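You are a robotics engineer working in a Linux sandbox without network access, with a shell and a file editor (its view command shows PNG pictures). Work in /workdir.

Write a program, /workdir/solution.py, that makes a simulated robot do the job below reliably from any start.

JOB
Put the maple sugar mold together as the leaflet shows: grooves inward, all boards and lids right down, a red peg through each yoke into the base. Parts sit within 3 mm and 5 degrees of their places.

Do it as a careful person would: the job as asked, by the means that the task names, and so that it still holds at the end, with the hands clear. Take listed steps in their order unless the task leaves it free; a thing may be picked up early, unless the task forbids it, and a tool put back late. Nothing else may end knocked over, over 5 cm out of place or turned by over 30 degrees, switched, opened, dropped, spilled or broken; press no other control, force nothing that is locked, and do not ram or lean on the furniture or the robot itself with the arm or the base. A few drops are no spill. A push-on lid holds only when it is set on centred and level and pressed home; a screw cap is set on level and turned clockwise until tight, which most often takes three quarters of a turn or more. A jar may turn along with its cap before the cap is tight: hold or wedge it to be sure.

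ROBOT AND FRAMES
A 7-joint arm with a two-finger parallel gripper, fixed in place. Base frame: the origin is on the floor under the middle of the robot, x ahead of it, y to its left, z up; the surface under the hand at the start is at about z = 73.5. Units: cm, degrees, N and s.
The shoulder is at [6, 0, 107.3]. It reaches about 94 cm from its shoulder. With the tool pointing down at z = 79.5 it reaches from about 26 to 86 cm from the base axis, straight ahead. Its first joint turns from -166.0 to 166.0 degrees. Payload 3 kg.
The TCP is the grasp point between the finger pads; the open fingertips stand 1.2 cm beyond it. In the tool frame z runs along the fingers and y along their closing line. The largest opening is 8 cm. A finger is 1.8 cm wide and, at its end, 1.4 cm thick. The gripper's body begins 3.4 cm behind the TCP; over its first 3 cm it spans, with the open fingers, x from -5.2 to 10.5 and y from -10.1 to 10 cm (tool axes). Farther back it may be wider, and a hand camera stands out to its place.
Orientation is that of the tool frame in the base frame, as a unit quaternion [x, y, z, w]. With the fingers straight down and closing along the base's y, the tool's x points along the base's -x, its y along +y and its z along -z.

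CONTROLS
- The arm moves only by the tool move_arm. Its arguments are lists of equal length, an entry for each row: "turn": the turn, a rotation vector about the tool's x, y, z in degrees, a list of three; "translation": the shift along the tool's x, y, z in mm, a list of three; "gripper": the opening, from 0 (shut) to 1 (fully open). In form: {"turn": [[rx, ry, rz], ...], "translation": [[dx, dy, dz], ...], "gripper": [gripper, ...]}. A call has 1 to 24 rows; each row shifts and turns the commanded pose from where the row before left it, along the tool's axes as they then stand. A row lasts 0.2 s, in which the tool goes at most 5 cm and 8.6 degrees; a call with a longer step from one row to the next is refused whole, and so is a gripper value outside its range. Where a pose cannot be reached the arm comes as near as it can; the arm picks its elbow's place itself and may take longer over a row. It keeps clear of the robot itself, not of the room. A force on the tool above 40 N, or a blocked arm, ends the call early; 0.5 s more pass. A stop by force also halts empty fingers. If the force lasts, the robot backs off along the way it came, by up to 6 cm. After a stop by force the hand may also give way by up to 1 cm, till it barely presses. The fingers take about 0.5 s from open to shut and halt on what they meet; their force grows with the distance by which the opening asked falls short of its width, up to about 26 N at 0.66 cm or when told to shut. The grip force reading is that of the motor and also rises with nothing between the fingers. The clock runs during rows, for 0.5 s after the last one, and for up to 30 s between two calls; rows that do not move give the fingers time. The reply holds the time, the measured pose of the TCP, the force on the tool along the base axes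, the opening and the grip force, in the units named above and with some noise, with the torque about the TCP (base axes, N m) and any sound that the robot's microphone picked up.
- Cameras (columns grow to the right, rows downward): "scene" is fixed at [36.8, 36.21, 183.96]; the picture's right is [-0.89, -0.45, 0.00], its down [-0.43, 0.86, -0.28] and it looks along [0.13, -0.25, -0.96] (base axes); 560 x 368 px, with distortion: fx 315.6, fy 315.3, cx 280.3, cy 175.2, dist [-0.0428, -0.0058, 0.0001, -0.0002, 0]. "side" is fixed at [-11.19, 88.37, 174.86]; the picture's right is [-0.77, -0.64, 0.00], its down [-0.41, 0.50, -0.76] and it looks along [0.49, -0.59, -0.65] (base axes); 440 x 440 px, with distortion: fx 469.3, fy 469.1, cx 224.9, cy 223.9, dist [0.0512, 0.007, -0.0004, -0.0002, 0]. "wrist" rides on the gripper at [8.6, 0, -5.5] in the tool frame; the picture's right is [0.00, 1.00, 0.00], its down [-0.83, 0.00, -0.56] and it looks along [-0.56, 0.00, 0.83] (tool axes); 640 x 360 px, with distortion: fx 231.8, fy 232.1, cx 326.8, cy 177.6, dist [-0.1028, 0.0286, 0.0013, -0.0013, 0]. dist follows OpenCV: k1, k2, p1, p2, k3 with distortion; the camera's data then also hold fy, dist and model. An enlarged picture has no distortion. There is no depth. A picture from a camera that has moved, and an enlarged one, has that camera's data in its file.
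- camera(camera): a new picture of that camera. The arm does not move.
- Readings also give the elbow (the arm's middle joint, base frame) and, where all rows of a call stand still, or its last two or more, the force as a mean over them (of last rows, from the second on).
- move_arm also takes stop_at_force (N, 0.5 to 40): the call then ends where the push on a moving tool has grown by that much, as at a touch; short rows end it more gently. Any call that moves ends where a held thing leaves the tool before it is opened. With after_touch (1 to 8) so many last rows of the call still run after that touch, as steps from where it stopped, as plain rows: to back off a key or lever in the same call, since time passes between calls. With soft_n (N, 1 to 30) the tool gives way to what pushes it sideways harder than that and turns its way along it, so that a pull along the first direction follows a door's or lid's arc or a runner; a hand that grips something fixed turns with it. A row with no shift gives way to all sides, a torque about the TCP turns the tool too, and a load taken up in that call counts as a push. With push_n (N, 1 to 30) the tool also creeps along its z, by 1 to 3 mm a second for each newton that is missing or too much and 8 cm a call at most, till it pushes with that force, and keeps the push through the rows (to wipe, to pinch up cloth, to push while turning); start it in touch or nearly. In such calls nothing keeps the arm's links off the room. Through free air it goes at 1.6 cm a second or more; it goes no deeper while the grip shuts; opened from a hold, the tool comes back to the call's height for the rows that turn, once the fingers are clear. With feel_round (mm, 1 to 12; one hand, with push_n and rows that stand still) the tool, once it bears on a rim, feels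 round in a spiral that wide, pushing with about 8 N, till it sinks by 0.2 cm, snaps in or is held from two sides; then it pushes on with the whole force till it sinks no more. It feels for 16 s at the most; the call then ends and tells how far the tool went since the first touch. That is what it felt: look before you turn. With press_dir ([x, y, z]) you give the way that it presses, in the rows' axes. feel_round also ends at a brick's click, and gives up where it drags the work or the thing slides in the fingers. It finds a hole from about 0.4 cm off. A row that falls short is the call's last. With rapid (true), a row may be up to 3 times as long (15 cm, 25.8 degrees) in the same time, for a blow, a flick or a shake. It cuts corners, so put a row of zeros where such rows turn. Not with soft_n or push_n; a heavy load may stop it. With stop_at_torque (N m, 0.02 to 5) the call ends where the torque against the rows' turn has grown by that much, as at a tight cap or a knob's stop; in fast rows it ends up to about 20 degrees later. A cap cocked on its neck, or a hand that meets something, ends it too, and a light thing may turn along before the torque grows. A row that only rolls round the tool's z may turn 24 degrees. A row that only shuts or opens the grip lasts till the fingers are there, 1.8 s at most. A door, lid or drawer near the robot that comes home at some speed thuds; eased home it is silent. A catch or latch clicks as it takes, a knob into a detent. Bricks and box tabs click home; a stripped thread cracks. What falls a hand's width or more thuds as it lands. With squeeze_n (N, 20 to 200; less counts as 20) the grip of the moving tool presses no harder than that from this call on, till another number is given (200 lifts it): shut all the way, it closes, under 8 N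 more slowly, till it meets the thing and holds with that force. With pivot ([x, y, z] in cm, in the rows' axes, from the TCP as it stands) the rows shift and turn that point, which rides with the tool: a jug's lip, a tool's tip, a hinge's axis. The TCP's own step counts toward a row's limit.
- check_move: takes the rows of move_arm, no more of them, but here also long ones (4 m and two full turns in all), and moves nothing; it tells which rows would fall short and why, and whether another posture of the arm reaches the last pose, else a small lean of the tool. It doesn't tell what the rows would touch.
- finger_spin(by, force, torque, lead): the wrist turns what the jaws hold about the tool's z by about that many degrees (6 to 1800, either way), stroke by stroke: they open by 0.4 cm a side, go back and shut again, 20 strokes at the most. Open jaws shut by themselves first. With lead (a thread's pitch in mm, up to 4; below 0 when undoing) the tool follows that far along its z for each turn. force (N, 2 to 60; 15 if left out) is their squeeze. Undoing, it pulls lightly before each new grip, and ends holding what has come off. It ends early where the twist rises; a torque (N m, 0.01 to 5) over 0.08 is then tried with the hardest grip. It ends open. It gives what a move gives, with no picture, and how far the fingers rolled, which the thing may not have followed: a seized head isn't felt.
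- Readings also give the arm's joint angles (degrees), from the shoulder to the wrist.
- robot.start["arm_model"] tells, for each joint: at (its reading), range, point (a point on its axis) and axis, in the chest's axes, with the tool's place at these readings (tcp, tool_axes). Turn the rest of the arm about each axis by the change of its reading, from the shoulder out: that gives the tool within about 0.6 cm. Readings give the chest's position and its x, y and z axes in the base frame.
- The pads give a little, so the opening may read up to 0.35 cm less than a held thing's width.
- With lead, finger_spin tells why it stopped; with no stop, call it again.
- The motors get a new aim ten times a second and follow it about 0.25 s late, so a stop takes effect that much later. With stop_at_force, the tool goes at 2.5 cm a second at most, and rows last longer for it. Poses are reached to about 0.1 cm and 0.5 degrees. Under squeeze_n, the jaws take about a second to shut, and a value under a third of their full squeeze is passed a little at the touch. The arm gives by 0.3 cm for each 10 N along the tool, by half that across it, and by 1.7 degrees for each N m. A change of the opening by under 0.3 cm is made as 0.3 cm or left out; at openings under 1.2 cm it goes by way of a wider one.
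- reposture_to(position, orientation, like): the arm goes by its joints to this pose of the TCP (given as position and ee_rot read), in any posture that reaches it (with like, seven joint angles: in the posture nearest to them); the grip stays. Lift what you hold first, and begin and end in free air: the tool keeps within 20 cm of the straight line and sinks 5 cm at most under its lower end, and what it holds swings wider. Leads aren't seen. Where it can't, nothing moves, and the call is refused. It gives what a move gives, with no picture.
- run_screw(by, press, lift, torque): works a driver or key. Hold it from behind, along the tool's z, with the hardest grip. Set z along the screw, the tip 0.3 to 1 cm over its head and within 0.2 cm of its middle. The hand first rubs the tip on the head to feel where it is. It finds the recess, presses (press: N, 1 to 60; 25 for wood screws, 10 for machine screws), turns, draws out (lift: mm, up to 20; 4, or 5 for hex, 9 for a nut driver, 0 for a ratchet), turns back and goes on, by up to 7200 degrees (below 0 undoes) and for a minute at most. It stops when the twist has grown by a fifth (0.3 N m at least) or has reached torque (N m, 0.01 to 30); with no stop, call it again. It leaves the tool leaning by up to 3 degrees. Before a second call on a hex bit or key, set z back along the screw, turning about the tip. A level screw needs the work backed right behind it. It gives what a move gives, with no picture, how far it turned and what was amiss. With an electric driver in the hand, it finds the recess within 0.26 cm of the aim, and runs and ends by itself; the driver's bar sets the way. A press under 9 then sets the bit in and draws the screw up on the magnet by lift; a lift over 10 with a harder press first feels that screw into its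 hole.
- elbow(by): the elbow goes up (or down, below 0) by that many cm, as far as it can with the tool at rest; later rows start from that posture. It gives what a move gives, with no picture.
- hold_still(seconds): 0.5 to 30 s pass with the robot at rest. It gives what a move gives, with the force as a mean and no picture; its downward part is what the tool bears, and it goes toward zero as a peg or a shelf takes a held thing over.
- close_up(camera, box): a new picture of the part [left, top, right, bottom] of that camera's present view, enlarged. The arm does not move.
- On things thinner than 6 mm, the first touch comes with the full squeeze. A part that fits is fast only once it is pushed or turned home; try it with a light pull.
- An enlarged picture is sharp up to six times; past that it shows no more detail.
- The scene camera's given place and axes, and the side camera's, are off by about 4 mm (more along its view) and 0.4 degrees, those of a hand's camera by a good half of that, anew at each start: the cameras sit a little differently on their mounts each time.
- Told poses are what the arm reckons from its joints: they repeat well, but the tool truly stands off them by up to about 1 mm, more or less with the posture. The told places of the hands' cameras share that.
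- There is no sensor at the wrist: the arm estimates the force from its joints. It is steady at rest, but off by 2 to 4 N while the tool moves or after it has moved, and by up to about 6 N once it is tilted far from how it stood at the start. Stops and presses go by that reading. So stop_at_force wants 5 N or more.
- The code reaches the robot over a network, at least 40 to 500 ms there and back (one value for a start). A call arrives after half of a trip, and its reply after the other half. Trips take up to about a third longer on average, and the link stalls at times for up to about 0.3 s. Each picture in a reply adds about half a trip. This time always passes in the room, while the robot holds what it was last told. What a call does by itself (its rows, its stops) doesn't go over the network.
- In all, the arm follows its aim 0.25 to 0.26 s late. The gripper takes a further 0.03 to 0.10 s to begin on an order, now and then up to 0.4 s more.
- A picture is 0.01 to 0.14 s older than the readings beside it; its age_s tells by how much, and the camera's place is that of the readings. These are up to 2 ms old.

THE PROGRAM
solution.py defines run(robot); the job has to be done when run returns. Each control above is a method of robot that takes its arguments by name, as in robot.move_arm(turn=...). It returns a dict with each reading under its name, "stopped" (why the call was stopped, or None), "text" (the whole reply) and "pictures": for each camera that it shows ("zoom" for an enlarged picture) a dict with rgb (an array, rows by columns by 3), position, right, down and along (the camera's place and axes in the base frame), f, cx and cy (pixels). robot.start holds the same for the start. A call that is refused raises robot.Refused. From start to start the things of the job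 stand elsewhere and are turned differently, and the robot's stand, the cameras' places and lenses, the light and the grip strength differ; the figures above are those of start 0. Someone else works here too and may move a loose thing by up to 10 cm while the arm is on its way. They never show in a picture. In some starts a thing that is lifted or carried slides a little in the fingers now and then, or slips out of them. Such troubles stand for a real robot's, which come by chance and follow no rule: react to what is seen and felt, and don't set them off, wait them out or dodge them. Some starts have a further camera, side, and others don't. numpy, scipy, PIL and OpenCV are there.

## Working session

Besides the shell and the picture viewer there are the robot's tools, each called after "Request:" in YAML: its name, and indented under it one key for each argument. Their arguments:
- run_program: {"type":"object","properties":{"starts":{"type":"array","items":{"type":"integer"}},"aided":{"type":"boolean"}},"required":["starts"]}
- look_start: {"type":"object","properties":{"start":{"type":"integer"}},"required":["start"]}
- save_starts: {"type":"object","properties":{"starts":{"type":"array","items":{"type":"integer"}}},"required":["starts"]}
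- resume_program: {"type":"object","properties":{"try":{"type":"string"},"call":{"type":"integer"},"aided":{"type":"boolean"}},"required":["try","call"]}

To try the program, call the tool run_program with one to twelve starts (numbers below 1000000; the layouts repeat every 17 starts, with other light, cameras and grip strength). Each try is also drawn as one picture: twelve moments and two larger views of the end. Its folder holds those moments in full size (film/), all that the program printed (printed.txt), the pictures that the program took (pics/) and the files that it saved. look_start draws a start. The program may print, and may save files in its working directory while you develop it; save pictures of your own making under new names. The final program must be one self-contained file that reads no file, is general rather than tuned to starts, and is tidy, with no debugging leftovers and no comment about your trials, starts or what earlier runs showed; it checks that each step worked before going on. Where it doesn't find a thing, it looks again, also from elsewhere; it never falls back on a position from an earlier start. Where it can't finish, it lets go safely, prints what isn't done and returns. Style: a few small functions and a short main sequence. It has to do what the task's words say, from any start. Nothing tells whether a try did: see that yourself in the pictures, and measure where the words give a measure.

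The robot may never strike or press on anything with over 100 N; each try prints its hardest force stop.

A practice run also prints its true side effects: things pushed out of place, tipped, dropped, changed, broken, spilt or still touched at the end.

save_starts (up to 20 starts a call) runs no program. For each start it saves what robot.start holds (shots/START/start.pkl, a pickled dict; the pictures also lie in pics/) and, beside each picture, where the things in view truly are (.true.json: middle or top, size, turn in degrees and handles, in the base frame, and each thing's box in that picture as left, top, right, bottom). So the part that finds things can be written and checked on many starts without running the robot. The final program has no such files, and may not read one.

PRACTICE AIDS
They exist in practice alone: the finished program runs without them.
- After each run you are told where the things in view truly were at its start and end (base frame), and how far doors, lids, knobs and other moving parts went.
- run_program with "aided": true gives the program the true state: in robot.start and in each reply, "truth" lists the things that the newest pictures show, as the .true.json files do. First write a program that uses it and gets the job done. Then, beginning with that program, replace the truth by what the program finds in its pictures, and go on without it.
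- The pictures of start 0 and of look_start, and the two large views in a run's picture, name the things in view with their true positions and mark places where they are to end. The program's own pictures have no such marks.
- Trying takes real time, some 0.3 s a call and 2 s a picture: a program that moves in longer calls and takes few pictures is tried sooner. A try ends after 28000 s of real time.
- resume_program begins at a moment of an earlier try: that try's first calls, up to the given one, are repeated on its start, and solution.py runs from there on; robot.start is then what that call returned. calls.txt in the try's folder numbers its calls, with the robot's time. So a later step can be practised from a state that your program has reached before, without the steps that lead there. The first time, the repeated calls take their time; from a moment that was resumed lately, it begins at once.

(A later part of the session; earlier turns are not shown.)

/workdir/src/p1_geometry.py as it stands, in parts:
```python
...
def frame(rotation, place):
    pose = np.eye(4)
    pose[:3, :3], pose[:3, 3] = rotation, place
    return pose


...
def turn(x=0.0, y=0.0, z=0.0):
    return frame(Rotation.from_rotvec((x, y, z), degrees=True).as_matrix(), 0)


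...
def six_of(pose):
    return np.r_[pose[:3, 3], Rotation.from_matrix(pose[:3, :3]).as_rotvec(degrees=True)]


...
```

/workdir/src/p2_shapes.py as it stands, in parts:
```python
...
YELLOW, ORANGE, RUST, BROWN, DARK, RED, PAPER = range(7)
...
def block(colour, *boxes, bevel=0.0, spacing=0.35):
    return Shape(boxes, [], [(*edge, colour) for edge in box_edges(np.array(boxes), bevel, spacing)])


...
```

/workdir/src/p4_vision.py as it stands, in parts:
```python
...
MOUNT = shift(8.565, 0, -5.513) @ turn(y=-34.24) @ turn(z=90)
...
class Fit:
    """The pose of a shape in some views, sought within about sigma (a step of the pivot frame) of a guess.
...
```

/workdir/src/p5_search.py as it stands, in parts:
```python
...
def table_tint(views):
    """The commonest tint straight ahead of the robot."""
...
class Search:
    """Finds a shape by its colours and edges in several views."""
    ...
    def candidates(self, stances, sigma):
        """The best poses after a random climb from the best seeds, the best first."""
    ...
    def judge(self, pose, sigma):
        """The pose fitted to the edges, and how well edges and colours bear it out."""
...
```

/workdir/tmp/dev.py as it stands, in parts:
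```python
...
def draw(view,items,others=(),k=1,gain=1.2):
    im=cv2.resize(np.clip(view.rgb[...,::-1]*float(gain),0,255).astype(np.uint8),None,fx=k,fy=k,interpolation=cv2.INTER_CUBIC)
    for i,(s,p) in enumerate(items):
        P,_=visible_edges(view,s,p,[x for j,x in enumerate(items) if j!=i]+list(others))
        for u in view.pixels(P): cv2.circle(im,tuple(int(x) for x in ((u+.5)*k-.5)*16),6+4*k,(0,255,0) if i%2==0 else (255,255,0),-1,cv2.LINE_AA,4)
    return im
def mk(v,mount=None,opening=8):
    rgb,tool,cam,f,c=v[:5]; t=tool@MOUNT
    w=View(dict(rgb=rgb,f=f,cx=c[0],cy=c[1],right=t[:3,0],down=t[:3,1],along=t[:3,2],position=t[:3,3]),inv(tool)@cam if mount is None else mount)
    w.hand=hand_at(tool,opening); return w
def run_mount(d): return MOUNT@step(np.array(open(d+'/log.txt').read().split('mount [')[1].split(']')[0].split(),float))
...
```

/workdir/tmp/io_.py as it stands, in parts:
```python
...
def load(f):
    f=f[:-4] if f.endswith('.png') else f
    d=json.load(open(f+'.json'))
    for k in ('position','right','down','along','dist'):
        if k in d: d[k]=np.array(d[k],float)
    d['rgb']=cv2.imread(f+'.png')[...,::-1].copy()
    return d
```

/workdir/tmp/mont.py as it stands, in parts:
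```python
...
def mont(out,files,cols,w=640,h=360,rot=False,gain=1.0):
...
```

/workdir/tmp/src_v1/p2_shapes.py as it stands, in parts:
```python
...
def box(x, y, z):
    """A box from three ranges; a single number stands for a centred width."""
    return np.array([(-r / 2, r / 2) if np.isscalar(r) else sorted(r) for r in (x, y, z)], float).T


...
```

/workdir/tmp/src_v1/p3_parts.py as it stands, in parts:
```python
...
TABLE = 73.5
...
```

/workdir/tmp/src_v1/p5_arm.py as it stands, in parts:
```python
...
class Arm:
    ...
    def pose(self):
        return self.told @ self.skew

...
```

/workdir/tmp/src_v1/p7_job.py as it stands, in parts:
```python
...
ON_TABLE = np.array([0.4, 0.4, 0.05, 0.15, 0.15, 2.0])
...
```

```bash
cd /workdir && cat src/p7_job.py src/p9_main.py; cat tmp/build.sh tmp/debug_head.py
```

```text
# ---------------------------------------------------------------- the job

CLEAR = TABLE + 11.5
ON_TABLE = np.array([0.4, 0.4, 0.05, 0.15, 0.15, 2.0])
ACROSS = turn(z=90)
SEATS = ([(SIDE, side @ shift(0, -3.15, 1.6)) for side in HALF_TURN]
         + [(CROSS, shift(x, 0, 2.4) @ ACROSS) for x in (0, -10.4, 10.4, -5.2, 5.2)]
         + [(YOKE, shift(x, 0, 4.6) @ ACROSS) for x in (-12.4, 12.4)]
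         + [(PEG, shift(x, 0, 1.3)) for x in (-12.4, 12.4)]
         + [(LID, shift(x, 0, 6.4) @ ACROSS) for x in (-7.8, -2.6, 2.6, 7.8)])


def collides(solids, others, margin):
    """Whether any of the solids comes within margin of the table or of one of the others."""
    for shape, pose in solids:
        points = apply(pose, shape.points)
        low, high = points.min(0) - margin, points.max(0) + margin
        if low[2] < TABLE:
            return True
        for other, place in others:
            theirs = apply(place, other.points)
            if (theirs.max(0) > low).all() and (theirs.min(0) < high).all() and (
                    other.holds(apply(inv(place), points), margin).any()
                    or shape.holds(apply(inv(pose), theirs), margin).any()):
                return True
    return False


@functools.cache
def grips(kind):
    """Ways to hold a part, cheapest first: cost, the tool's pose in the part's frame, the part's roll at the pick."""
    offsets = {SIDE: (0, 2.6, -2.6, 5.2, -5.2, 7.8, -7.8, 10.4, -10.4), YOKE: (0, 2, -2, 3.5, -3.5)}.get(kind, (0,))
    rolls = {SIDE: (0, 3, -3, 6, -6), YOKE: (0, 5, -5, 10, -10)}.get(kind, (0,))
    spins = range(0, 360, 30) if kind in (LID, PEG) else (0, 180)
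    found = []
    for x, spin, lean in itertools.product(offsets, spins, (0, 8, -8, 15, -15, 22, -22, 30, -30, 38, -38)):
        grip = shift(x, 0, kind.grip_z + (0.01 * abs(lean) if kind in (YOKE, LID) else 0)) @ turn(z=spin) @ DOWN @ turn(y=lean)
        if not collides([(BODY, raised(grip, 100))], [(kind.shape, shift(z=100))], 0.1):
            found += [(abs(x) / 5 + (roll / 8) ** 2 + (lean / 14) ** 2 + (0.3 if spin % 90 else 0), grip, turn(x=roll))
                      for roll in rolls]
    return sorted(found, key=lambda option: option[0])


class Job:
    def __init__(self, robot):
        self.arm = Arm(robot)
        self.base, self.loose, self.seated = None, [], {}
        self.held, self.in_hand = None, None

    def solids(self, but=None):
        """Everything known to stand on the table, as (shape, pose)."""
        found = [(t.kind.shape, t.pose) for t in (self.base, *self.loose) if t and t is not but]
        return found + [(t.kind.shape, self.base.pose @ t.pose) for t in self.seated.values() if t is not but]

    def carried(self, tool):
        return [(self.held.shape, tool @ self.in_hand)] if self.held else []

    def in_the_way(self, but=None):
        return self.solids(but) + hand_at(self.arm.pose, self.arm.opening) + self.carried(self.arm.pose)

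    def go(self, goal):
        """Travel to goal, high enough for the hand and its load to clear everything."""
        lowest = min(apply(pose, shape.points)[:, 2].min() - tool[2, 3] for tool in (self.arm.pose, goal)
                     for shape, pose in hand_at(tool, 2) + self.carried(tool))
        self.arm.travel(self.arm.route(goal, CLEAR - lowest))

    def view_pose(self, place, spin, distance, lean=0):
        tool = turn(z=azimuth(place) + spin) @ DOWN @ turn(y=lean)
        return shift(*place[:3]) @ tool @ shift(*distance * np.array([0.3, 0, -0.95]) - MOUNT[:3, 3])

    def calibrate(self):
        """Find how the wrist camera sits, from several views of the base."""
        broadside = wrap(heading(self.base.pose[:, 1]) - azimuth(self.base.pose[:, 3]) + 10, 180) - 10
        broadside = min(broadside, 15)
        fits = []
        for spin, lean in ((0, 0), (0, -18), (90, 0), (180, 0), (180, 15)):
            self.go(self.view_pose(apply(self.base.pose, 2.4 * UP), broadside + spin, 23, lean))
            view = self.arm.look(apply(self.base.pose, BASE.shape.points))
            fits.append(Fit(view, BASE.shape, self.base.pose, [0.4, 0.4, 0.3, 0.4, 0.4, 1], self.in_the_way(self.base)))
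            LOG('calib', fits[-1].support, fits[-1].moved)
        self.arm.mount = calibrated_mount(fits)
        self.base.pose = view.tool @ self.arm.mount @ inv(view.camera) @ fits[-1].pose
        LOG('mount', six_of(inv(MOUNT) @ self.arm.mount), 'base', six_of(self.base.pose))

    def plan(self, seats):
        """The part, grip and seat that go together at the least cost."""
        kind, options = SEATS[seats[0]][0], []
        for cost, grip, roll in grips(kind):
            if options and cost > min(options)[0]:
                break
            for thing in (t for t in self.loose if t.kind is kind):
                pick, others = thing.pose @ roll @ grip, self.solids(thing)
                if not reachable(pick) or collides(hand_at(pick, kind.opening), others, 0.3):
                    continue
                for seat, same in itertools.product(seats, kind.same):
                    put = self.base.pose @ SEATS[seat][1] @ same @ grip
                    if reachable(put) and not collides(hand_at(raised(put, 0.8), kind.width + 1), others, 0.2):
                        wound = sum(((spin_and_lean(p)[0] - 45) / 150) ** 2 for p in (pick, put))
                        options.append((cost + 0.4 * wound, len(options), thing, grip, roll, seat, same))
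        if not options:
            raise Trouble(f"no grip reaches a {kind.name}")
        return min(options)[2:]

    def refit(self, thing, sigma):
        view = self.arm.look(apply(thing.pose, thing.kind.shape.points))
        fit = Fit(view, thing.kind.shape, thing.pose, sigma, self.in_the_way(thing))
        LOG('refit', thing.kind.name, fit.support, fit.count, fit.moved); DRAW(view, thing.kind.shape, fit.pose, self.in_the_way(thing))
        if fit.support < 0.55:
            raise Trouble(f"the {thing.kind.name} is not where it was")
        thing.pose = fit.pose

    def pick(self, thing, grip, roll):
        arm, kind = self.arm, thing.kind
        arm.gripper = (kind.opening) / 8
        self.go(raised(thing.pose @ roll @ grip, 7))
        self.refit(thing, ON_TABLE * (1, 1, 1, 1, 1, kind is not PEG) + 1e-3)
        level = shift(*thing.pose[:3, 3]) @ turn(z=heading(thing.pose[:, 0]))
        goal = level @ roll @ grip
        arm.move(raised(goal, 3))
        if not arm.move(goal, 0.5, stop_at_force=8):
            raise Trouble(f"the hand met something on the way to the {kind.name}")
        arm.settle(goal, np.zeros((1, 3)), 0.06)
        arm.set_opening(0)
        LOG('grip', arm.opening, arm.reply['finger_force'], arm.reply['wrist_force'])
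        if abs(arm.opening - kind.width + 0.05) > 0.25:
            raise Trouble(f"the grip on the {kind.name} failed")
        slip = six_of(inv(arm.pose) @ level @ roll @ grip) * (1, 0, 1, 0, 1, kind is LID)
        self.held, self.in_hand = kind, step(slip) @ inv(grip)
        self.loose.remove(thing)
        if kind is SIDE:
            self.draw_rack_in()
        arm.move(shift(*(4.5 if kind is PEG else 2) * (level @ roll)[:3, 2]) @ arm.pose, 0.5)

    def draw_rack_in(self):
        """With one side board gripped in the rack, pull the rack in until the other one is within reach too."""
        for board in [t for t in self.loose if t.kind is SIDE and abs(t.pose[2, 3] - TABLE - 0.6) < 0.3]:
            inward = board.pose[:3, 1] * np.sign(board.pose[:3, 1] @ (SHOULDER - board.pose[:3, 3]))
            for distance in np.arange(0, 4.3, 0.7):
                pull = shift(*inward * distance)
                if any(reachable(pull @ board.pose @ roll @ grip) for cost, grip, roll in grips(SIDE) if cost < 2.8):
                    break
            if distance:
                LOG('drag', distance)
                if not self.arm.move(pull @ self.arm.pose, 0.3, stop_at_force=15):
                    raise Trouble("the rack does not slide")
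                self.arm.move(shift(*-0.05 * inward) @ self.arm.pose)
                for thing in (t for t in self.loose if t.kind in (SIDE, SIDE_RACK)):
                    thing.pose = pull @ thing.pose

    def measure_hold(self):
        """Where the part sits in the fingers."""
        arm, kind = self.arm, self.held
        if abs(arm.opening - kind.width + 0.05) > 0.25:
            raise Trouble(f"the {kind.name} is lost")
        guess = arm.pose @ self.in_hand
        view = arm.look(apply(guess, kind.shape.points))
        guess, hand = view.tool @ self.in_hand, hand_at(view.tool, arm.opening)
        fit = Fit(view, kind.shape, guess, [0.3, 0.03, 0.45, 0.4, 3, 3 if kind is LID else 0.3], hand, view.tool)
        pose = fit.steadied([0.05, 0.03, 0.04, 0.3, 0.3, 0.7 if kind is LID else 0.2])
        LOG('hold', fit.support, fit.count, fit.moved, six_of(inv(view.tool) @ pose @ inv(guess) @ view.tool)); DRAW(view, kind.shape, pose, hand)
        if fit.support < 0.5:
            raise Trouble(f"the {kind.name} has shifted in the fingers")
        self.in_hand = inv(view.tool) @ pose

    def measure_mold(self, seat):
        """Where the base is, and where the parts that form this seat stand on it."""
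        kind, nominal = SEATS[seat]
        near = norm(BASE.shape.points[:, 0:1] - nominal[0, 3], axis=1) < (99 if kind is SIDE else 8)
        region = np.r_[BASE.shape.points[near], BASE.shape.points[near] * (1, 0.6, 3)]
        view = self.arm.look(apply(self.base.pose, region))
        fit = Fit(view, BASE.shape, self.base.pose, [0.25, 0.25, 0.06, 0.15, 0.15, 0.8], self.in_the_way(self.base))
        LOG('base', fit.support, fit.count, fit.moved); DRAW(view, BASE.shape, fit.pose, self.in_the_way(self.base))
        if fit.support < 0.55:
            raise Trouble("the base is not where it was")
        self.base.pose = fit.pose
        for index, part in self.seated.items():
            if part.kind in {SIDE: (), CROSS: (SIDE,), YOKE: (SIDE,), PEG: (YOKE,), LID: (SIDE, CROSS)}[kind]:
                sigma = {SIDE: [0.07, 0.06, 0.02, 0.7, 0.05, 0.15], CROSS: [0.06, 0.06, 0.02, 0.5, 0.2, 0.8],
                         YOKE: [0.1, 0.1, 0.03, 0.3, 0.3, 1]}[part.kind]
                fit = Fit(view, part.kind.shape, self.base.pose @ SEATS[index][1], sigma, self.in_the_way(part))
                if fit.support > 0.5:
                    part.pose = inv(self.base.pose) @ fit.pose
                    LOG('  part', index, fit.support, fit.count, fit.moved); DRAW(view, part.kind.shape, fit.pose, self.in_the_way(part))

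    def seat_pose(self, seat):
        """The seat in the base's frame, following the parts that form it."""
        kind, nominal = SEATS[seat]
        x = nominal[0, 3]
        if kind is SIDE:
            return nominal

        def follow(index, point):
            return apply(self.seated[index].pose @ inv(SEATS[index][1]), point)

        if kind is PEG:
            return shift(*(follow(7 + (x > 0), (x, 0, 7.8)) - (x, 0, 7.8)) * (1, 1, 0)) @ nominal
        right, left = follow(0, (x, -2.9, 7.2)), follow(1, (x, 2.9, 7.2))
        middle, angle = (right + left) / 2, heading(left - right) - 90
        if kind is LID:
            walls = [i for i in self.seated if SEATS[i][0] is CROSS and abs(SEATS[i][1][0, 3] - x) < 3]
            middle[0], angle = np.mean([follow(i, (x, 0, 7.2))[0] for i in walls]), angle / 2
        return shift(middle[0], middle[1], 0) @ turn(z=angle) @ shift(-x) @ nominal

    def insert(self, seat, same):
        arm, kind = self.arm, self.held
        nominal = self.base.pose @ SEATS[seat][1] @ same @ inv(self.in_hand)
        lookout = raised(nominal, kind.entry + (11 if kind is SIDE else 2.5))
        self.go(lookout @ shift(4 * (kind is SIDE)))
        for attempt in range(4):
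            self.measure_hold()
            self.measure_mold(seat)
            target = self.base.pose @ self.seat_pose(seat) @ same
            for hop in range(3):
                offset = shift(*RANDOM.normal(size=2) * 0.03 * (hop > 0) * (1 + attempt))
                if self.lower_into(target @ offset, (self.base.pose @ SEATS[seat][1] @ offset)[:3, 3]):
                    return target
            arm.move(lookout @ shift(4 * (kind is SIDE)))
        raise Trouble(f"the {kind.name} does not go in")

    def lower_into(self, target, hole):
        """Lower the held part into its seat. True if it went right down."""
        arm, kind = self.arm, self.held
        marks = apply(self.in_hand, np.array([(1, 1, 0), (-1, -1, 0)]) * (*kind.foot, 0))
        above = raised(target, kind.entry + 0.15) @ inv(self.in_hand)
        if arm.pose[2, 3] > above[2, 3] + 1:
            arm.move(raised(above, 0.6))
        arm.settle(above, marks, 0.035)
        arm.move(raised(arm.pose, -1.2 if kind is PEG else -0.5), 0.1, stop_at_force=6)
        LOG('enter', (apply(inv(target) @ arm.pose, marks) * 10).round(1).tolist(), arm.reply['wrist_force'])
        if kind is PEG and not arm.reply['stopped']:
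            target = target.copy(); target[:2, 3] = hole[:2]
            arm.move(raised(target, 1.3) @ inv(self.in_hand), 0.3, stop_at_force=7)
            if not arm.reply['stopped']:
                arm.settle(raised(target, 1.3) @ inv(self.in_hand), marks, 0.05)
        if not arm.reply['stopped']:
            arm.move(raised(arm.pose, -(arm.pose @ self.in_hand - target)[2, 3] - (0.45 if kind is not YOKE else -0.5)), 0.2, stop_at_force=7)
        gap = (arm.pose @ self.in_hand - target)[2, 3]; LOG('gap', gap, (arm.pose @ self.in_hand)[2, 3] - TABLE)
        LOG('down', (apply(inv(target) @ arm.pose, marks) * 10).round(1).tolist(), arm.reply['wrist_force'], arm.reply['wrist_torque'])
        if gap < (0.72 if kind is YOKE else 0.35):
            return True
        arm.move(raised(arm.pose, above[2, 3] - arm.pose[2, 3]), 0.5)
        return False

    def release(self, seat, target):
        arm, kind = self.arm, self.held
        arm.set_opening(kind.width + 1.0)
        self.held, self.seated[seat] = None, Thing(kind, inv(self.base.pose) @ target)
        arm.move(raised(arm.pose, 6), 1)
        view = arm.look(apply(target, kind.shape.points))
        fit = Fit(view, kind.shape, target, [0.15, 0.15, 0.15, 1, 1, 1], self.in_the_way(self.seated[seat]))
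        LOG('check', fit.support, fit.count, fit.moved); DRAW(view, kind.shape, fit.pose, self.in_the_way(self.seated[seat]))

    def add(self, seats):
        thing, grip, roll, seat, same = self.plan(seats)
        LOG('=== add', seat, thing.kind.name, six_of(thing.pose), 'grip', six_of(grip @ DOWN), six_of(roll)[3], 'reach', spare_reach(thing.pose @ roll @ grip), self.arm.reply['clock'])
        self.last = thing
        self.pick(thing, grip, roll)
        self.release(seat, self.insert(seat, same))

    def open_seats(self):
        """The empty seats of the first step that is not complete."""
        empty = [seat for seat in range(len(SEATS)) if seat not in self.seated]
        return [seat for seat in empty if SEATS[seat][0] is SEATS[empty[0]][0]]


NAMES = {'sugar mold base': (BASE, 0), 'grooved side board': (SIDE, 0), 'cross board': (CROSS, 90), 'dark yoke': (YOKE, 90), 'red peg': (PEG, 0), 'press lid': (LID, 90)}
HEIGHTS = {BASE: 2.4, SIDE: 5.6, CROSS: 4.8, YOKE: 3.2, PEG: 8.6, LID: 3.6}


def from_truth(job, truth=None):
    racks = [t for t in job.loose if t.kind in (SIDE_RACK, CROSS_RACK, PEG_BLOCK)]
    old = [t for t in job.loose if t.kind is SIDE] + ([job.last] if hasattr(job, 'last') and job.last.kind is SIDE else [])
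    job.loose = []
    for t in {tuple(t['centre']): t for t in truth or job.arm.robot.start['truth']}.values():
        k, a = NAMES[t['name']]
        th = Thing(k, shift(*t['centre'][:2], t['foot_top_z'][0]) @ turn(z=t['yaw'] + a))
        if abs(t['foot_top_z'][1] - t['foot_top_z'][0] - HEIGHTS[k]) > 0.4: LOG('LYING', t); print('LYING', t['name'], t['centre'], t['foot_top_z']); continue
        if k is BASE:
            if job.base and abs(wrap(heading(job.base.pose[:, 0]) - t['yaw'])) > 90: th.pose = th.pose @ turn(z=180)
            job.base = th
        elif th.pose[2, 3] < 74.5: job.loose.append(th)
    if racks:
        for t in job.loose:
            if t.kind is SIDE:
                o = min(old, key=lambda o: norm(o.pose[:3, 3] - t.pose[:3, 3]))
                if o.pose[:3, 0] @ t.pose[:3, 0] < 0: t.pose = t.pose @ turn(z=180)
        job.loose += racks
        return
    a, b = [t for t in job.loose if t.kind is SIDE]
    for u, v in ((a, b), (b, a)):
        if apply(inv(u.pose), v.pose[:3, 3])[1] < 0: u.pose = u.pose @ turn(z=180)
    for k, r, z in ((SIDE, SIDE_RACK, 0), (CROSS, CROSS_RACK, 0), (PEG, PEG_BLOCK, 90)):
        L = [t for t in job.loose if t.kind is k]
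        job.loose.append(Thing(r, shift(*np.mean([t.pose[:2, 3] for t in L], 0), TABLE) @ turn(z=heading(L[0].pose[:, 0]) + z)))


def survey(job):
    truth, views = [], []
    job.arm.gripper = 1.0
    for az in (-55, -25, 5, 35):
        job.go(shift(*SHOULDER[:2], 112) @ turn(z=az) @ shift(58) @ DOWN @ turn(y=18))
        views.append(job.arm.look())
        truth += views[-1].truth
    _SURVEYS.append(([(v.rgb, v.tool, v.camera, v.f, v.centre) for v in views], truth))
    from_truth(job, truth)


def run(robot):
    job = Job(robot)
    try:
        survey(job)
        job.calibrate()
        troubles = 0
        while job.open_seats():
            try:
                job.add(job.open_seats())
            except Trouble as e:
                troubles += 1
                LOG('TROUBLE', e); print(robot.hold_still(seconds=0.5)['clock'], len(job.seated), e, job.arm.reply['stopped'] and job.arm.reply['stopped'][:46], job.arm.opening)
                job.arm.look()
                if troubles > 5 or 'no grip' in str(e) or job.held and job.arm.opening > 0.4: break
                job.held = None
                job.arm.move(raised(job.arm.pose, 6))
                survey(job)
        job.go(shift(*SHOULDER[:2], 112) @ shift(52) @ DOWN)
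    finally:
        FLUSH()
cd /workdir; cat src/p[1-8]*.py tmp/debug_head.py src/p9*.py > solution.py; python3 -c "import solution"

_LOG, _PICS, _SURVEYS = [], [], []
np.set_printoptions(precision=2, suppress=True, linewidth=200)
def LOG(*a):
    _LOG.append(' '.join('%.2f' % x if isinstance(x, float) else ' '.join(str(x).split()) for x in a))
def DRAW(view, shape, pose, others):
    if not _PICS or _PICS[-1][0] is not view:
        _PICS.append((view, np.clip(view.rgb[..., ::-1] * 1.4, 0, 255).astype(np.uint8)))
    _LOG[-1] += ' #%d' % (len(_PICS) - 1)
    for u in view.pixels(visible_edges(view, shape, pose, others)[0]):
        cv2.circle(_PICS[-1][1], tuple(int(x) for x in u * 16), 9, (0, 255, 0), -1, cv2.LINE_AA, 4)
def FLUSH():
    open('log.txt', 'w').write('\n'.join(_LOG) + '\n')
    import pickle
    pickle.dump(_SURVEYS, open('surveys.pkl', 'wb'))
    pickle.dump([cv2.imencode('.jpg', im)[1] for _, im in _PICS], open('overlays.pkl', 'wb'))
```

```bash
cd /workdir && cat tmp/dev.py tmp/s1.py tmp/ov.py tmp/mont.py tmp/planall.py tmp/io_.py tmp/truth.py; ls runs; ls runs/* | head -60
```

```text
import glob,sys,pickle,time,json
exec(''.join(open(f).read() for f in sorted(glob.glob('/workdir/src/p[1-5]*.py'))))
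from io_ import load; from mont import mont
np.set_printoptions(precision=2,suppress=True,linewidth=170)
def at(x,y,z,yaw): return shift(x,y,z)@turn(z=yaw)
def draw(view,items,others=(),k=1,gain=1.2):
    im=cv2.resize(np.clip(view.rgb[...,::-1]*float(gain),0,255).astype(np.uint8),None,fx=k,fy=k,interpolation=cv2.INTER_CUBIC)
    for i,(s,p) in enumerate(items):
        P,_=visible_edges(view,s,p,[x for j,x in enumerate(items) if j!=i]+list(others))
        for u in view.pixels(P): cv2.circle(im,tuple(int(x) for x in ((u+.5)*k-.5)*16),6+4*k,(0,255,0) if i%2==0 else (255,255,0),-1,cv2.LINE_AA,4)
    return im
def mk(v,mount=None,opening=8):
    rgb,tool,cam,f,c=v[:5]; t=tool@MOUNT
    w=View(dict(rgb=rgb,f=f,cx=c[0],cy=c[1],right=t[:3,0],down=t[:3,1],along=t[:3,2],position=t[:3,3]),inv(tool)@cam if mount is None else mount)
    w.hand=hand_at(tool,opening); return w
def run_mount(d): return MOUNT@step(np.array(open(d+'/log.txt').read().split('mount [')[1].split(']')[0].split(),float))
NAMES={'sugar mold base':BASE,'grooved side board':SIDE,'cross board':CROSS,'dark yoke':YOKE,'red peg':PEG,'press lid':LID}
from dev import *
ims=[]
for d in sorted(glob.glob('/workdir/runs/01[12]*'))[:int(sys.argv[1])]:
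    raw,truth=pickle.load(open(d+'/surveys.pkl','rb'))[0]
    views=[mk(v,run_mount(d)) for v in raw]; tint=table_tint(views); known=[]; print(d[-10:],np.round(tint,2))
    for kind in (BASE,*FIXTURES,YOKE,YOKE,YOKE,LID,LID,LID,LID,LID):
        t0=time.time(); th=Thing(kind,STILL,range(len(kind.seats)) if kind is not BASE else ())
        S=Search(views,tint,th.whole,known); C=S.candidates([kind.stance],ON_TABLE); J=[S.judge(c,ON_TABLE) for c in C]
        J.sort(key=lambda j:-j[0].support*j[1]*(j[2]<.1)); f,c,o=J[0]
        err=min([norm(np.array(t['centre'][:2])-f.pose[:2,3]) for t in truth if NAMES[t['name']] in (kind,)],default=-1)
        print('  ',kind.name[:11],len(C),'sup %.2f %.2f col %.2f ov %.2f err %.2f t %.1f'%(f.support,f.share,c,o,err,time.time()-t0),'| far:',[(round(j[0].support,2),round(float(j[1]),2)) for j in J if norm(j[0].pose[:2,3]-f.pose[:2,3])>2][:1])
        if f.support>.4 or kind is LEAFLET: th.move_to(f.pose); known+=[(m.kind.shape,m.pose) for m in th.members()]
    ims+=[draw(v,known) for v in views[1:3]]
mont('a.png',ims,2)
import sys,pickle,cv2,glob
from mont import mont
d=sorted(glob.glob('/workdir/runs/*'+sys.argv[1]))[-1]
L=pickle.load(open(d+'/overlays.pkl','rb')); ims=[]
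for a in sys.argv[2:]:
    if a.lstrip('-').isdigit():
        im=cv2.imdecode(L[int(a)],1); cv2.putText(im,a,(3,14),0,0.5,(0,255,255),1); ims.append(im)
    else: ims.append(sorted(glob.glob(d+'/pics/*'+a.split(':')[0]+'*.png'))[int(a.split(':')[1]) if ':' in a else -1])
mont('/workdir/tmp/a.png',ims,2 if len(ims)>1 else 1)
import cv2,sys,numpy as np
def mont(out,files,cols,w=640,h=360,rot=False,gain=1.0):
    s=[]
    for f in files:
        im=cv2.imread(f) if isinstance(f,str) else f
        if rot: im=im[::-1,::-1]
        k=min(w/im.shape[1],h/im.shape[0]); im=cv2.resize(im,None,fx=k,fy=k,interpolation=cv2.INTER_CUBIC)
        c=np.zeros((h,w,3),np.uint8); c[:im.shape[0],:im.shape[1]]=np.clip(im[:h,:w]*gain,0,255)
        if isinstance(f,str): cv2.putText(c,f.split('/')[-1][:-4],(3,14),0,0.5,(0,255,255),1)
        s.append(c)
    while len(s)%cols: s.append(s[0]*0)
    cv2.imwrite(out,np.vstack([np.hstack(s[i:i+cols]) for i in range(0,len(s),cols)]))
import sys,time,pickle; sys.path.insert(0,'/workdir')
from solution import *
from truth import things
class R: pass
for s in range(17):
    r=R(); r.start=pickle.load(open(f'/workdir/shots/{s}/start.pkl','rb')); r.start['truth']=sum(things(s).values(),[])
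    job=Job(r); from_truth(job); o=[]; t0=time.time()
    while job.open_seats():
        try:
            thing,grip,roll,seat,same=job.plan(job.open_seats()); kind=thing.kind
            lean=np.degrees(np.arccos(-grip[2,2]))
            if lean>1 or abs(grip[0,3])>.1 or abs(six_of(roll)[3])>1: o.append((kind.name[:4],float(grip[0,3]),round(lean),round(six_of(roll)[3])))
        except Trouble as e: o.append(str(e)); break
        job.loose.remove(thing); job.seated[seat]=Thing(kind,SEATS[seat][1])
    print(s,o,round(time.time()-t0,1))
import json,cv2,numpy as np
def load(f):
    f=f[:-4] if f.endswith('.png') else f
    d=json.load(open(f+'.json'))
    for k in ('position','right','down','along','dist'):
        if k in d: d[k]=np.array(d[k],float)
    d['rgb']=cv2.imread(f+'.png')[...,::-1].copy()
    return d
import json,pickle,numpy as np,collections
def things(s):
    T={}
    for c in ['scene','side','wrist']:
        try:
            for t in json.load(open(f'/workdir/shots/{s}/pics/000_{c}.true.json'))['things']:
                T[(t['name'],tuple(t['centre']))]=t
        except FileNotFoundError: pass
    g=collections.defaultdict(list)
    for t in T.values(): g[t['name']].append(t)
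    return g
002_start0
003_start0
005_start0
006_start1
006_start10
006_start5
007_start0
008_start0
009_start0
010_start0
010_start7
011_start0
011_start2
012_start1
012_start3
012_start4
012_start5
012_start6
012_start7
runs/002_start0:
calls.txt
film
film.png
pics
printed.txt
solution.py

runs/003_start0:
calls.txt
film
film.png
pics
printed.txt
solution.py

runs/005_start0:
calls.txt
film
film.png
pics
printed.txt
solution.py

runs/006_start1:
calls.txt
film
film.png
log.pkl
pics
printed.txt
solution.py

runs/006_start10:
calls.txt
film
film.png
log.pkl
pics
printed.txt
solution.py

runs/006_start5:
calls.txt
film
film.png
log.pkl
pics
printed.txt
solution.py

runs/007_start0:
calls.txt
film
film.png
log.txt
overlays.pkl
pics
printed.txt
solution.py
```

View /workdir/start0/pics/000_scene.png

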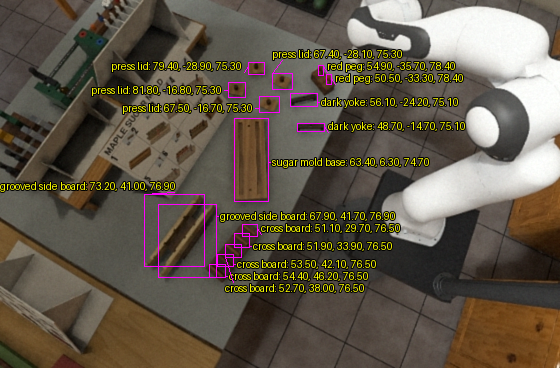

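View /workdir/tmp/a.png

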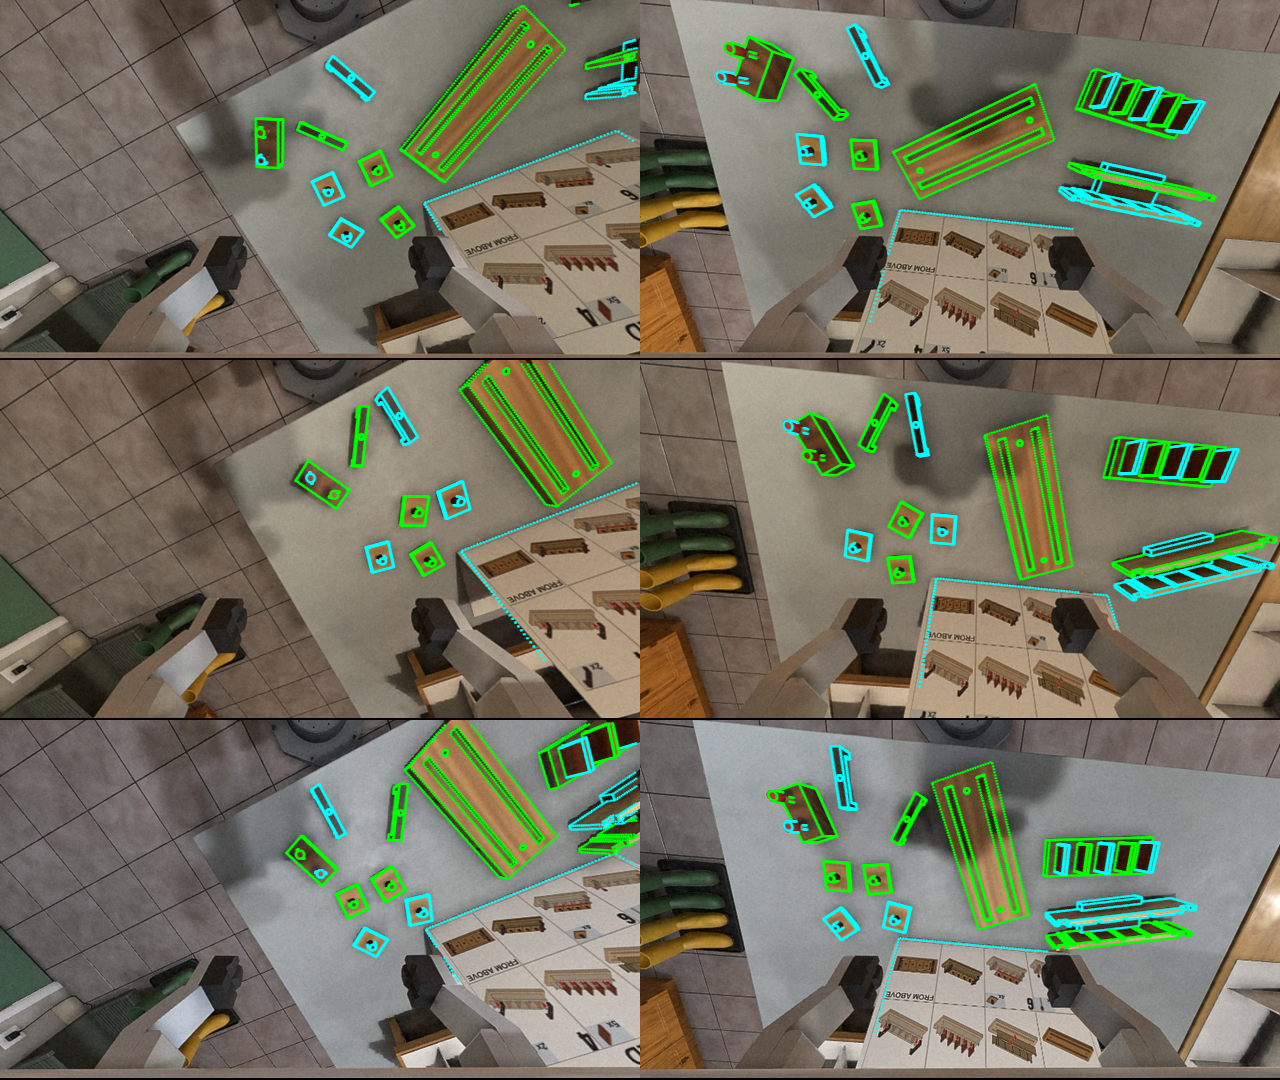

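```bash
cd /workdir/tmp && cat > t8.py <<'E'
from dev import *
for s in [0,1,2,5,9,13,16,19,24,34,41]:
    st=pickle.load(open(f'/workdir/shots/{s}/start.pkl','rb'))
    p=st['pictures']['wrist']; tool=frame(Rotation.from_quat(st['ee_rot']).as_matrix(),st['position'])
    cam=frame(np.c_[p['right'],p['down'],p['along']],p['position'])
    print(s,st['position'],st['chest position'],six_of(inv(MOUNT)@inv(tool)@cam),round(p['f']),round(p['cx']),round(p['cy']),p['rgb'].shape,list(st['pictures']))
print(st.keys()); print(st['arm_model'])
E
python3 t8.py; sed -n 1,12p ../runs/012_start6/log.txt; grep -n -A16 "=== add 7\|=== add 8" ../runs/012_start6/log.txt | head -40
```

```text
0 [42.75, -34.51, 101.88] [0.01, 0.0, 107.3] [-0.02 -0.01 -0.03  0.03  0.05 -0.04] 232 327 178 (360, 640, 3) ['scene', 'wrist', 'side']
1 [41.55, 25.0, 106.04] [-0.02, 0.0, 107.29] [ 0.04  0.01  0.02 -0.02 -0.02  0.16] 232 327 178 (360, 640, 3) ['scene', 'wrist', 'side']
2 [46.58, -21.0, 108.49] [-0.01, 0.0, 107.29] [-0.04  0.02 -0.01  0.02 -0.06  0.01] 232 327 178 (360, 640, 3) ['scene', 'wrist', 'side']
5 [51.55, -2.73, 100.59] [0.01, 0.0, 107.29] [-0.01  0.02  0.04 -0.   -0.02  0.05] 232 327 178 (360, 640, 3) ['scene', 'wrist', 'side']
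9 [46.9, 12.35, 98.25] [0.02, -0.01, 107.31] [-0.    0.02  0.01 -0.03  0.02 -0.11] 232 327 178 (360, 640, 3) ['scene', 'wrist', 'side']
13 [45.02, -0.17, 108.49] [0.02, -0.01, 107.31] [-0.01  0.    0.01  0.02  0.04  0.02] 232 327 178 (360, 640, 3) ['scene', 'wrist', 'side']
16 [46.91, 12.4, 105.26] [-0.01, -0.0, 107.3] [ 0.01 -0.12 -0.01  0.06 -0.05  0.03] 232 327 178 (360, 640, 3) ['scene', 'wrist', 'side']
19 [43.83, -19.32, 105.0] [0.01, -0.01, 107.31] [ 0.04 -0.03 -0.    0.07 -0.07  0.  ] 232 327 178 (360, 640, 3) ['scene', 'wrist', 'side']
24 [44.27, 28.67, 100.0] [0.01, -0.0, 107.29] [ 0.    0.01  0.01  0.02 -0.02  0.09] 232 327 178 (360, 640, 3) ['scene', 'wrist', 'side']
34 [43.86, 28.72, 101.15] [-0.01, -0.01, 107.29] [ 0.01  0.02  0.   -0.03  0.02 -0.03] 232 327 178 (360, 640, 3) ['scene', 'wrist', 'side']
41 [43.58, 16.6, 107.02] [-0.0, -0.01, 107.29] [-0.01 -0.    0.03  0.03 -0.01  0.02] 232 327 178 (360, 640, 3) ['scene', 'wrist', 'side']
dict_keys(['stopped', 'text', 'clock', 'position', 'ee_rot', 'wrist_force', 'wrist_torque', 'grip_width', 'finger_force', 'joint angles', 'elbow', 'chest position', 'chest axes', 'pictures', 'arm_model'])
{'at': [23.62, -23.78, 0.19, 143.47, 0.06, 60.22, 23.79], 'range': [[-164.0, 164.0], [-99.0, 99.0], [-164.0, 164.0], [6.0, 174.0], [-164.0, 164.0], [-33.0, 179.0], [-209.0, 119.0]], 'point': [[6.0, 0.0, 0.0], [6.0, 0.0, 0.0], [-5.67, -5.11, 28.92], [1.23, -2.05, 32.24], [35.5, 13.04, 20.39], [35.5, 13.04, 20.39], [43.57, 16.59, 9.71]], 'axis': [[0.0, 0.0, 1.0], [-0.4007, 0.9162, 0.0], [-0.3694, -0.1616, 0.9151], [-0.4035, 0.915, -0.0014], [0.7952, 0.3499, -0.4952], [-0.403, 0.9152, -0.0004], [0.0017, 0.0003, -1.0]], 'slides': [False, False, False, False, False, False, False], 'tcp': [43.59, 16.59, -0.29], 'tool_axes': [[-1.0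, 0.0004, -0.0017], [0.0004, 1.0, 0.0003], [0.0017, 0.0003, -1.0]]}
calib 0.84 [ 0.13 0.03 -0.04 0.03 -0.02 -0.21]
calib 0.94 [ 0.13 -0.04 -0.11 0.09 0.13 -0.31]
calib 0.92 [ 0.01 0.19 0.02 -0.1 0.22 -0.25]
calib 0.92 [-0.09 0.09 -0.03 0.42 -0.1 -0.22]
calib 0.97 [-0.11 0.06 -0.03 0.07 -0.11 -0.19]
mount [-0.16 0.05 -0.08 0.04 0.08 0.05] base [62.1 11.06 73.55 0.04 -0.01 15.8 ]
=== add 1 side board [ 69.5 44.4 74.1 -0. -0. -95. ] grip [ 0. 0. 4.2 0. -0. 180. ] 0.00 reach 2.72 43.60
refit side board 0.98 207 [-0.06 -0.03 0.07 0.04 0.04 -0.04] #0
settle 2 [[-0.4, 0.1]]
grip 1.30 25.20 [0.5, 0.1, 1.1]
hold 0.99 80 [ 0.03 0.04 -0.01 0.12 -0.32 0.06] [ 0.02 0.03 0.01 0.07 -0.11 0.07] #1
base 0.95 251 [ 0.01 -0.02 -0.03 0.03 -0.04 0. ] #2
116:=== add 8 yoke [ 49.2 -11.2 73.5 -0. -0. -168. ] grip [ 0. 0. 3.4 0. -0. 180. ] 0.00 reach 34.78 339.70
117-refit yoke 0.92 185 [-0.11 -0.1 -0.03 0. -0.02 -0.18] #28
118-settle 1 [[-0.3, -0.3]]
119-grip 1.54 25.60 [0.0, -1.2, -0.1]
120-hold 0.94 169 [ 0.05 0.05 -0.07 -0.18 -0.09 0.08] [ 0.04 0.04 -0.06 -0.13 -0.1 0.09] #29
121-base 0.97 151 [ 0.06 -0.03 -0.03 0.07 0.05 0.05] #30
122-part 1 0.97 115 [ 0.09 -0.04 0.01 1.11 0.01 -0.01] #30
123-part 0 0.80 94 [-0.06 0.07 0. -0.56 -0. 0.07] #30
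124-settle 6 [[-0.2, 0.2], [-0.2, 0.2]]
125-enter [[38.3, 0.1, 23.0], [-39.7, 0.1, 23.1]] [-0.3, -1.1, -0.1]
126-gap 0.50 5.04
127-down [[38.7, 0.1, 5.0], [-39.3, 0.1, 5.1]] [0.9, 0.6, -0.1] [-0.04, 0.07, 0.15]
128-check 1.00 183 [ 0.09 -0.01 0.09 -0.02 -1.14 0.48] #31
129:=== add 7 yoke [ 53.2 -19.7 73.5 0. 0. -5. ] grip [ 0. 0. 3.4 0. -0. 0. ] 0.00 reach 28.46 375.60
130-refit yoke 0.97 184 [ 0.05 0.09 -0.04 0. -0.04 0.16] #32
131-settle 1 [[0.1, 0.2]]
132-grip 1.54 24.70 [0.0, -0.6, -0.4]
133-hold 0.96 168 [-0.04 0.06 -0.07 0.32 -0.08 0.02] [-0.04 0.05 -0.06 0.14 -0.08 0.01] #33
134-base 0.95 149 [-0.08 0.06 -0.01 0.01 -0.06 -0.05] #34
135-part 1 0.97 108 [-0.07 -0.08 0.02 1.08 -0.01 -0.04] #34
136-part 0 0.88 95 [-0.05 0.08 0.01 -0.35 -0.01 0.15] #34
137-settle 8 [[0.4, 0.7], [0.0, 0.6]]
138-enter [[39.4, -0.2, 22.3], [-38.6, 0.3, 22.4]] [0.3, -0.4, 0.6]
139-gap 0.82 5.35
140-down [[39.3, -0.3, 8.3], [-38.7, 0.1, 8.0]] [-1.9, -0.5, 6.2] [0.12, 0.01, 0.2]
141-settle 8 [[0.2, 0.1], [-0.1, -0.0]]
142-enter [[39.1, 0.5, 22.6], [-38.9, 0.1, 22.8]] [-0.4, -1.1, -0.1]
143-gap 0.52 5.05
144-down [[39.6, -0.1, 5.1], [-38.4, 0.1, 5.2]] [1.8, 0.2, 0.4] [-0.07, 0.06, 0.17]
145-check 0.98 184 [-0.02 -0.1 0.13 0.18 1.25 1.9 ] #35
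```

```bash
cd /workdir/tmp && cat > t9.py <<'E'
from dev import *
ims=[]
for d in sorted(glob.glob('/workdir/runs/01[12]*'))[:8:2]:
    raw,truth=pickle.load(open(d+'/surveys.pkl','rb'))[0]
    views=[mk(v,run_mount(d)) for v in raw]; tint=table_tint(views)
    S=Search(views,tint,LEAFLET.shape,[]); C=S.candidates([LEAFLET.stance],ON_TABLE); J=[S.judge(c,ON_TABLE) for c in C]
    J.sort(key=lambda j:-j[0].support*j[1]); f=J[0][0]
    print(d[-6:],six_of(f.pose@inv(LEAFLET.stance)),[(round(j[0].support,2),round(j[0].share,2),round(float(j[1]),2)) for j in J[:3]])
    for w in (41,42,43,44):
        sh=block(PAPER, box((-0.2, 0), w, (0, 30)), spacing=0.7)
        g=Fit(views,sh,f.pose,[.3,.5,.3,.3,2,.5]); print('   ',w,round(g.support,2),round(g.share,2),g.count,g.moved)
    ims+=[draw(v,[(LEAFLET.shape,f.pose)]) for v in views[2:4]]
mont('a.png',ims[:4],2)
E
python3 t9.py
```

```text
start0 [80.98 11.6  73.72  0.04 -0.04 -1.91] [(np.float64(0.45), np.float64(0.85), 0.96), (np.float64(0.41), np.float64(0.75), 0.79), (np.float64(0.4), np.float64(0.68), 0.7)]
    41 0.65 0.91 293 [-0.5  -0.77  0.17 -0.06 -3.4  -0.44]
    42 0.71 0.94 282 [-0.56 -0.28  0.19 -0.02 -3.39 -0.34]
    43 0.67 0.91 293 [-0.46  0.18  0.15 -0.1  -3.26 -0.65]
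    44 0.65 0.84 317 [-0.49  0.65  0.18 -0.04 -5.83 -0.47]
start1 [82.58 12.03 73.71 -0.1   0.05 -0.71] [(np.float64(0.45), np.float64(0.83), 0.9), (np.float64(0.4), np.float64(0.78), 0.76), (np.float64(0.29), np.float64(0.58), 0.7)]
    41 0.39 0.81 313 [-0.06 -0.43  0.02  0.04 -0.45  0.21]
    42 0.43 0.83 331 [-0.15  0.    0.05  0.08  0.16  0.22]
    43 0.4 0.78 347 [ 0.01  0.5  -0.   -0.06  0.03 -0.15]
    44 0.47 0.77 333 [-0.06 -0.29  0.03 -0.   -2.45 -0.11]
start4 [76.72 23.04 73.73 -0.11  0.03  1.26] [(np.float64(0.33), np.float64(0.67), 0.84), (np.float64(0.42), np.float64(0.48), 0.59), (np.float64(0.31), np.float64(0.63), 0.72)]
    41 0.76 0.89 414 [-0.3  -0.31  0.16 -0.07 -9.47 -0.14]
    42 0.95 0.98 414 [-0.38  0.21  0.19 -0.   -9.63  0.15]
    43 0.39 0.69 429 [-0.39  0.55  0.17  0.14  0.15  0.21]
    44 0.28 0.63 436 [-0.12  1.    0.05  0.01  0.57 -0.13]
start6 [82.4  19.77 73.8  -0.14 -0.01 -1.07] [(np.float64(0.24), np.float64(0.6), 0.83), (np.float64(0.21), np.float64(0.4), 0.77), (np.float64(0.21), np.float64(0.35), 0.78)]
    41 0.44 0.69 367 [-0.16 -0.12  0.05  0.08 -1.12  0.32]
    42 0.28 0.7 366 [ 0.42 -0.13 -0.12 -0.02 -5.6   0.21]
    43 0.74 0.9 365 [-0.38 -0.37  0.15  0.12 -8.93 -0.05]
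    44 0.69 0.87 366 [-0.37  0.12  0.15  0.11 -8.89 -0.1 ]
```

View /workdir/tmp/a.png

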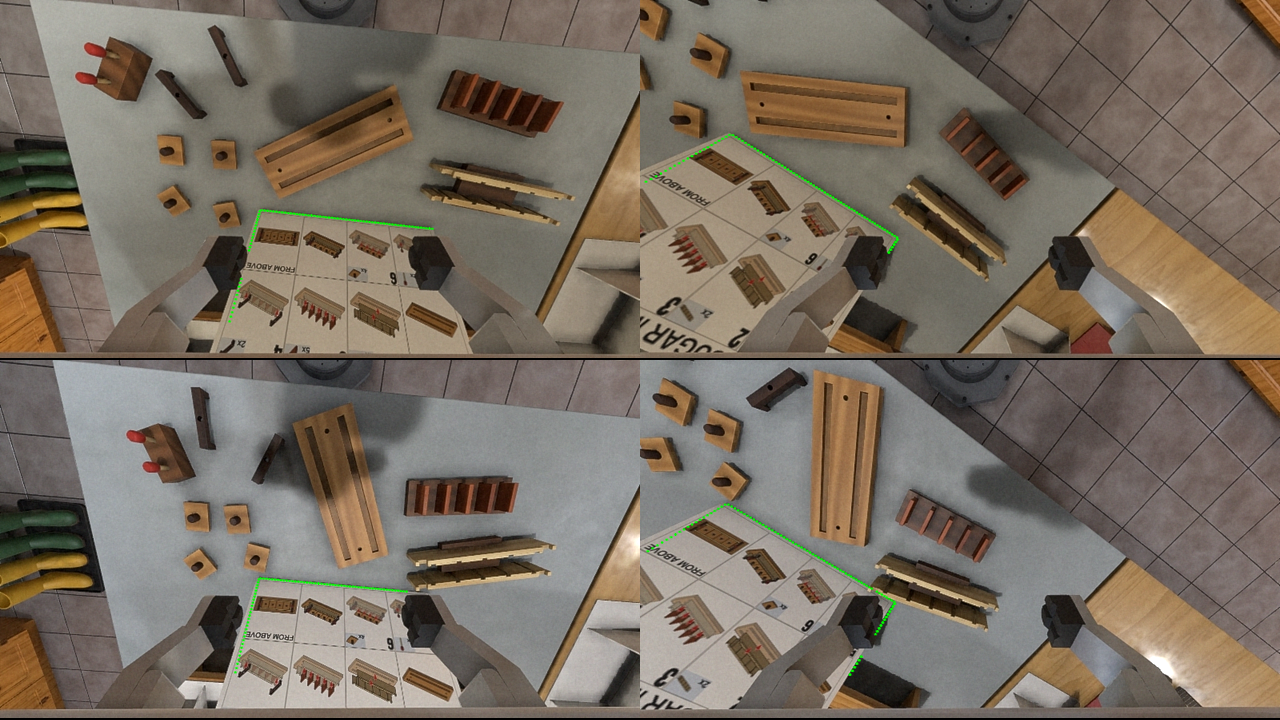

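```bash
cd /workdir/tmp && cat > t9.py <<'E'
from dev import *
for d in sorted(glob.glob('/workdir/runs/01[12]*'))[:8]:
    raw,truth=pickle.load(open(d+'/surveys.pkl','rb'))[0]
    views=[mk(v,run_mount(d)) for v in raw]; tint=table_tint(views)
    S=Search(views,tint,LEAFLET.shape,[]); C=S.candidates([LEAFLET.stance],ON_TABLE); J=[S.judge(c,ON_TABLE) for c in C]
    J.sort(key=lambda j:-j[0].support*j[1]); f=J[0][0]; R=[]
    for w in (41,42,43,44):
      sh=block(PAPER, box((-0.2, 0), w, (0, 30)), spacing=0.7)
      for t in (-12,-8,-4,0,4):
        g=Fit(views,sh,f.pose@turn(y=t),[.3,.5,.3,.1,1.5,.5]); R.append((round(float(g.support),2),w,round(float(np.degrees(np.arccos(g.pose[2,2]))),1),round(float(g.pose[2,3]-TABLE),2)))
    print(d[-6:],sorted(R)[::-1][:3])
E
python3 t9.py
```

```text
start0 [(0.99, 42, 30.4, 0.55), (0.99, 42, 29.0, 0.46), (0.95, 42, 32.4, 0.65)]
start2 [(0.97, 42, 30.7, 0.61), (0.96, 42, 30.4, 0.56), (0.96, 42, 30.0, 0.51)]
start1 [(0.85, 42, 28.5, 0.48), (0.84, 42, 30.0, 0.58), (0.78, 41, 28.4, 0.46)]
start3 [(0.85, 42, 29.3, 0.37), (0.84, 42, 28.9, 0.31), (0.56, 43, 30.0, 0.12)]
start4 [(0.96, 42, 30.2, 0.59), (0.95, 42, 30.4, 0.63), (0.95, 42, 30.0, 0.54)]
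start5 [(0.88, 42, 30.3, 0.65), (0.88, 42, 30.0, 0.6), (0.88, 42, 29.7, 0.54)]
start6 [(0.94, 42, 30.5, 0.64), (0.93, 42, 31.0, 0.71), (0.93, 42, 29.9, 0.57)]
start7 [(0.96, 42, 33.1, 0.74), (0.95, 42, 31.0, 0.64), (0.95, 42, 29.2, 0.54)]
```

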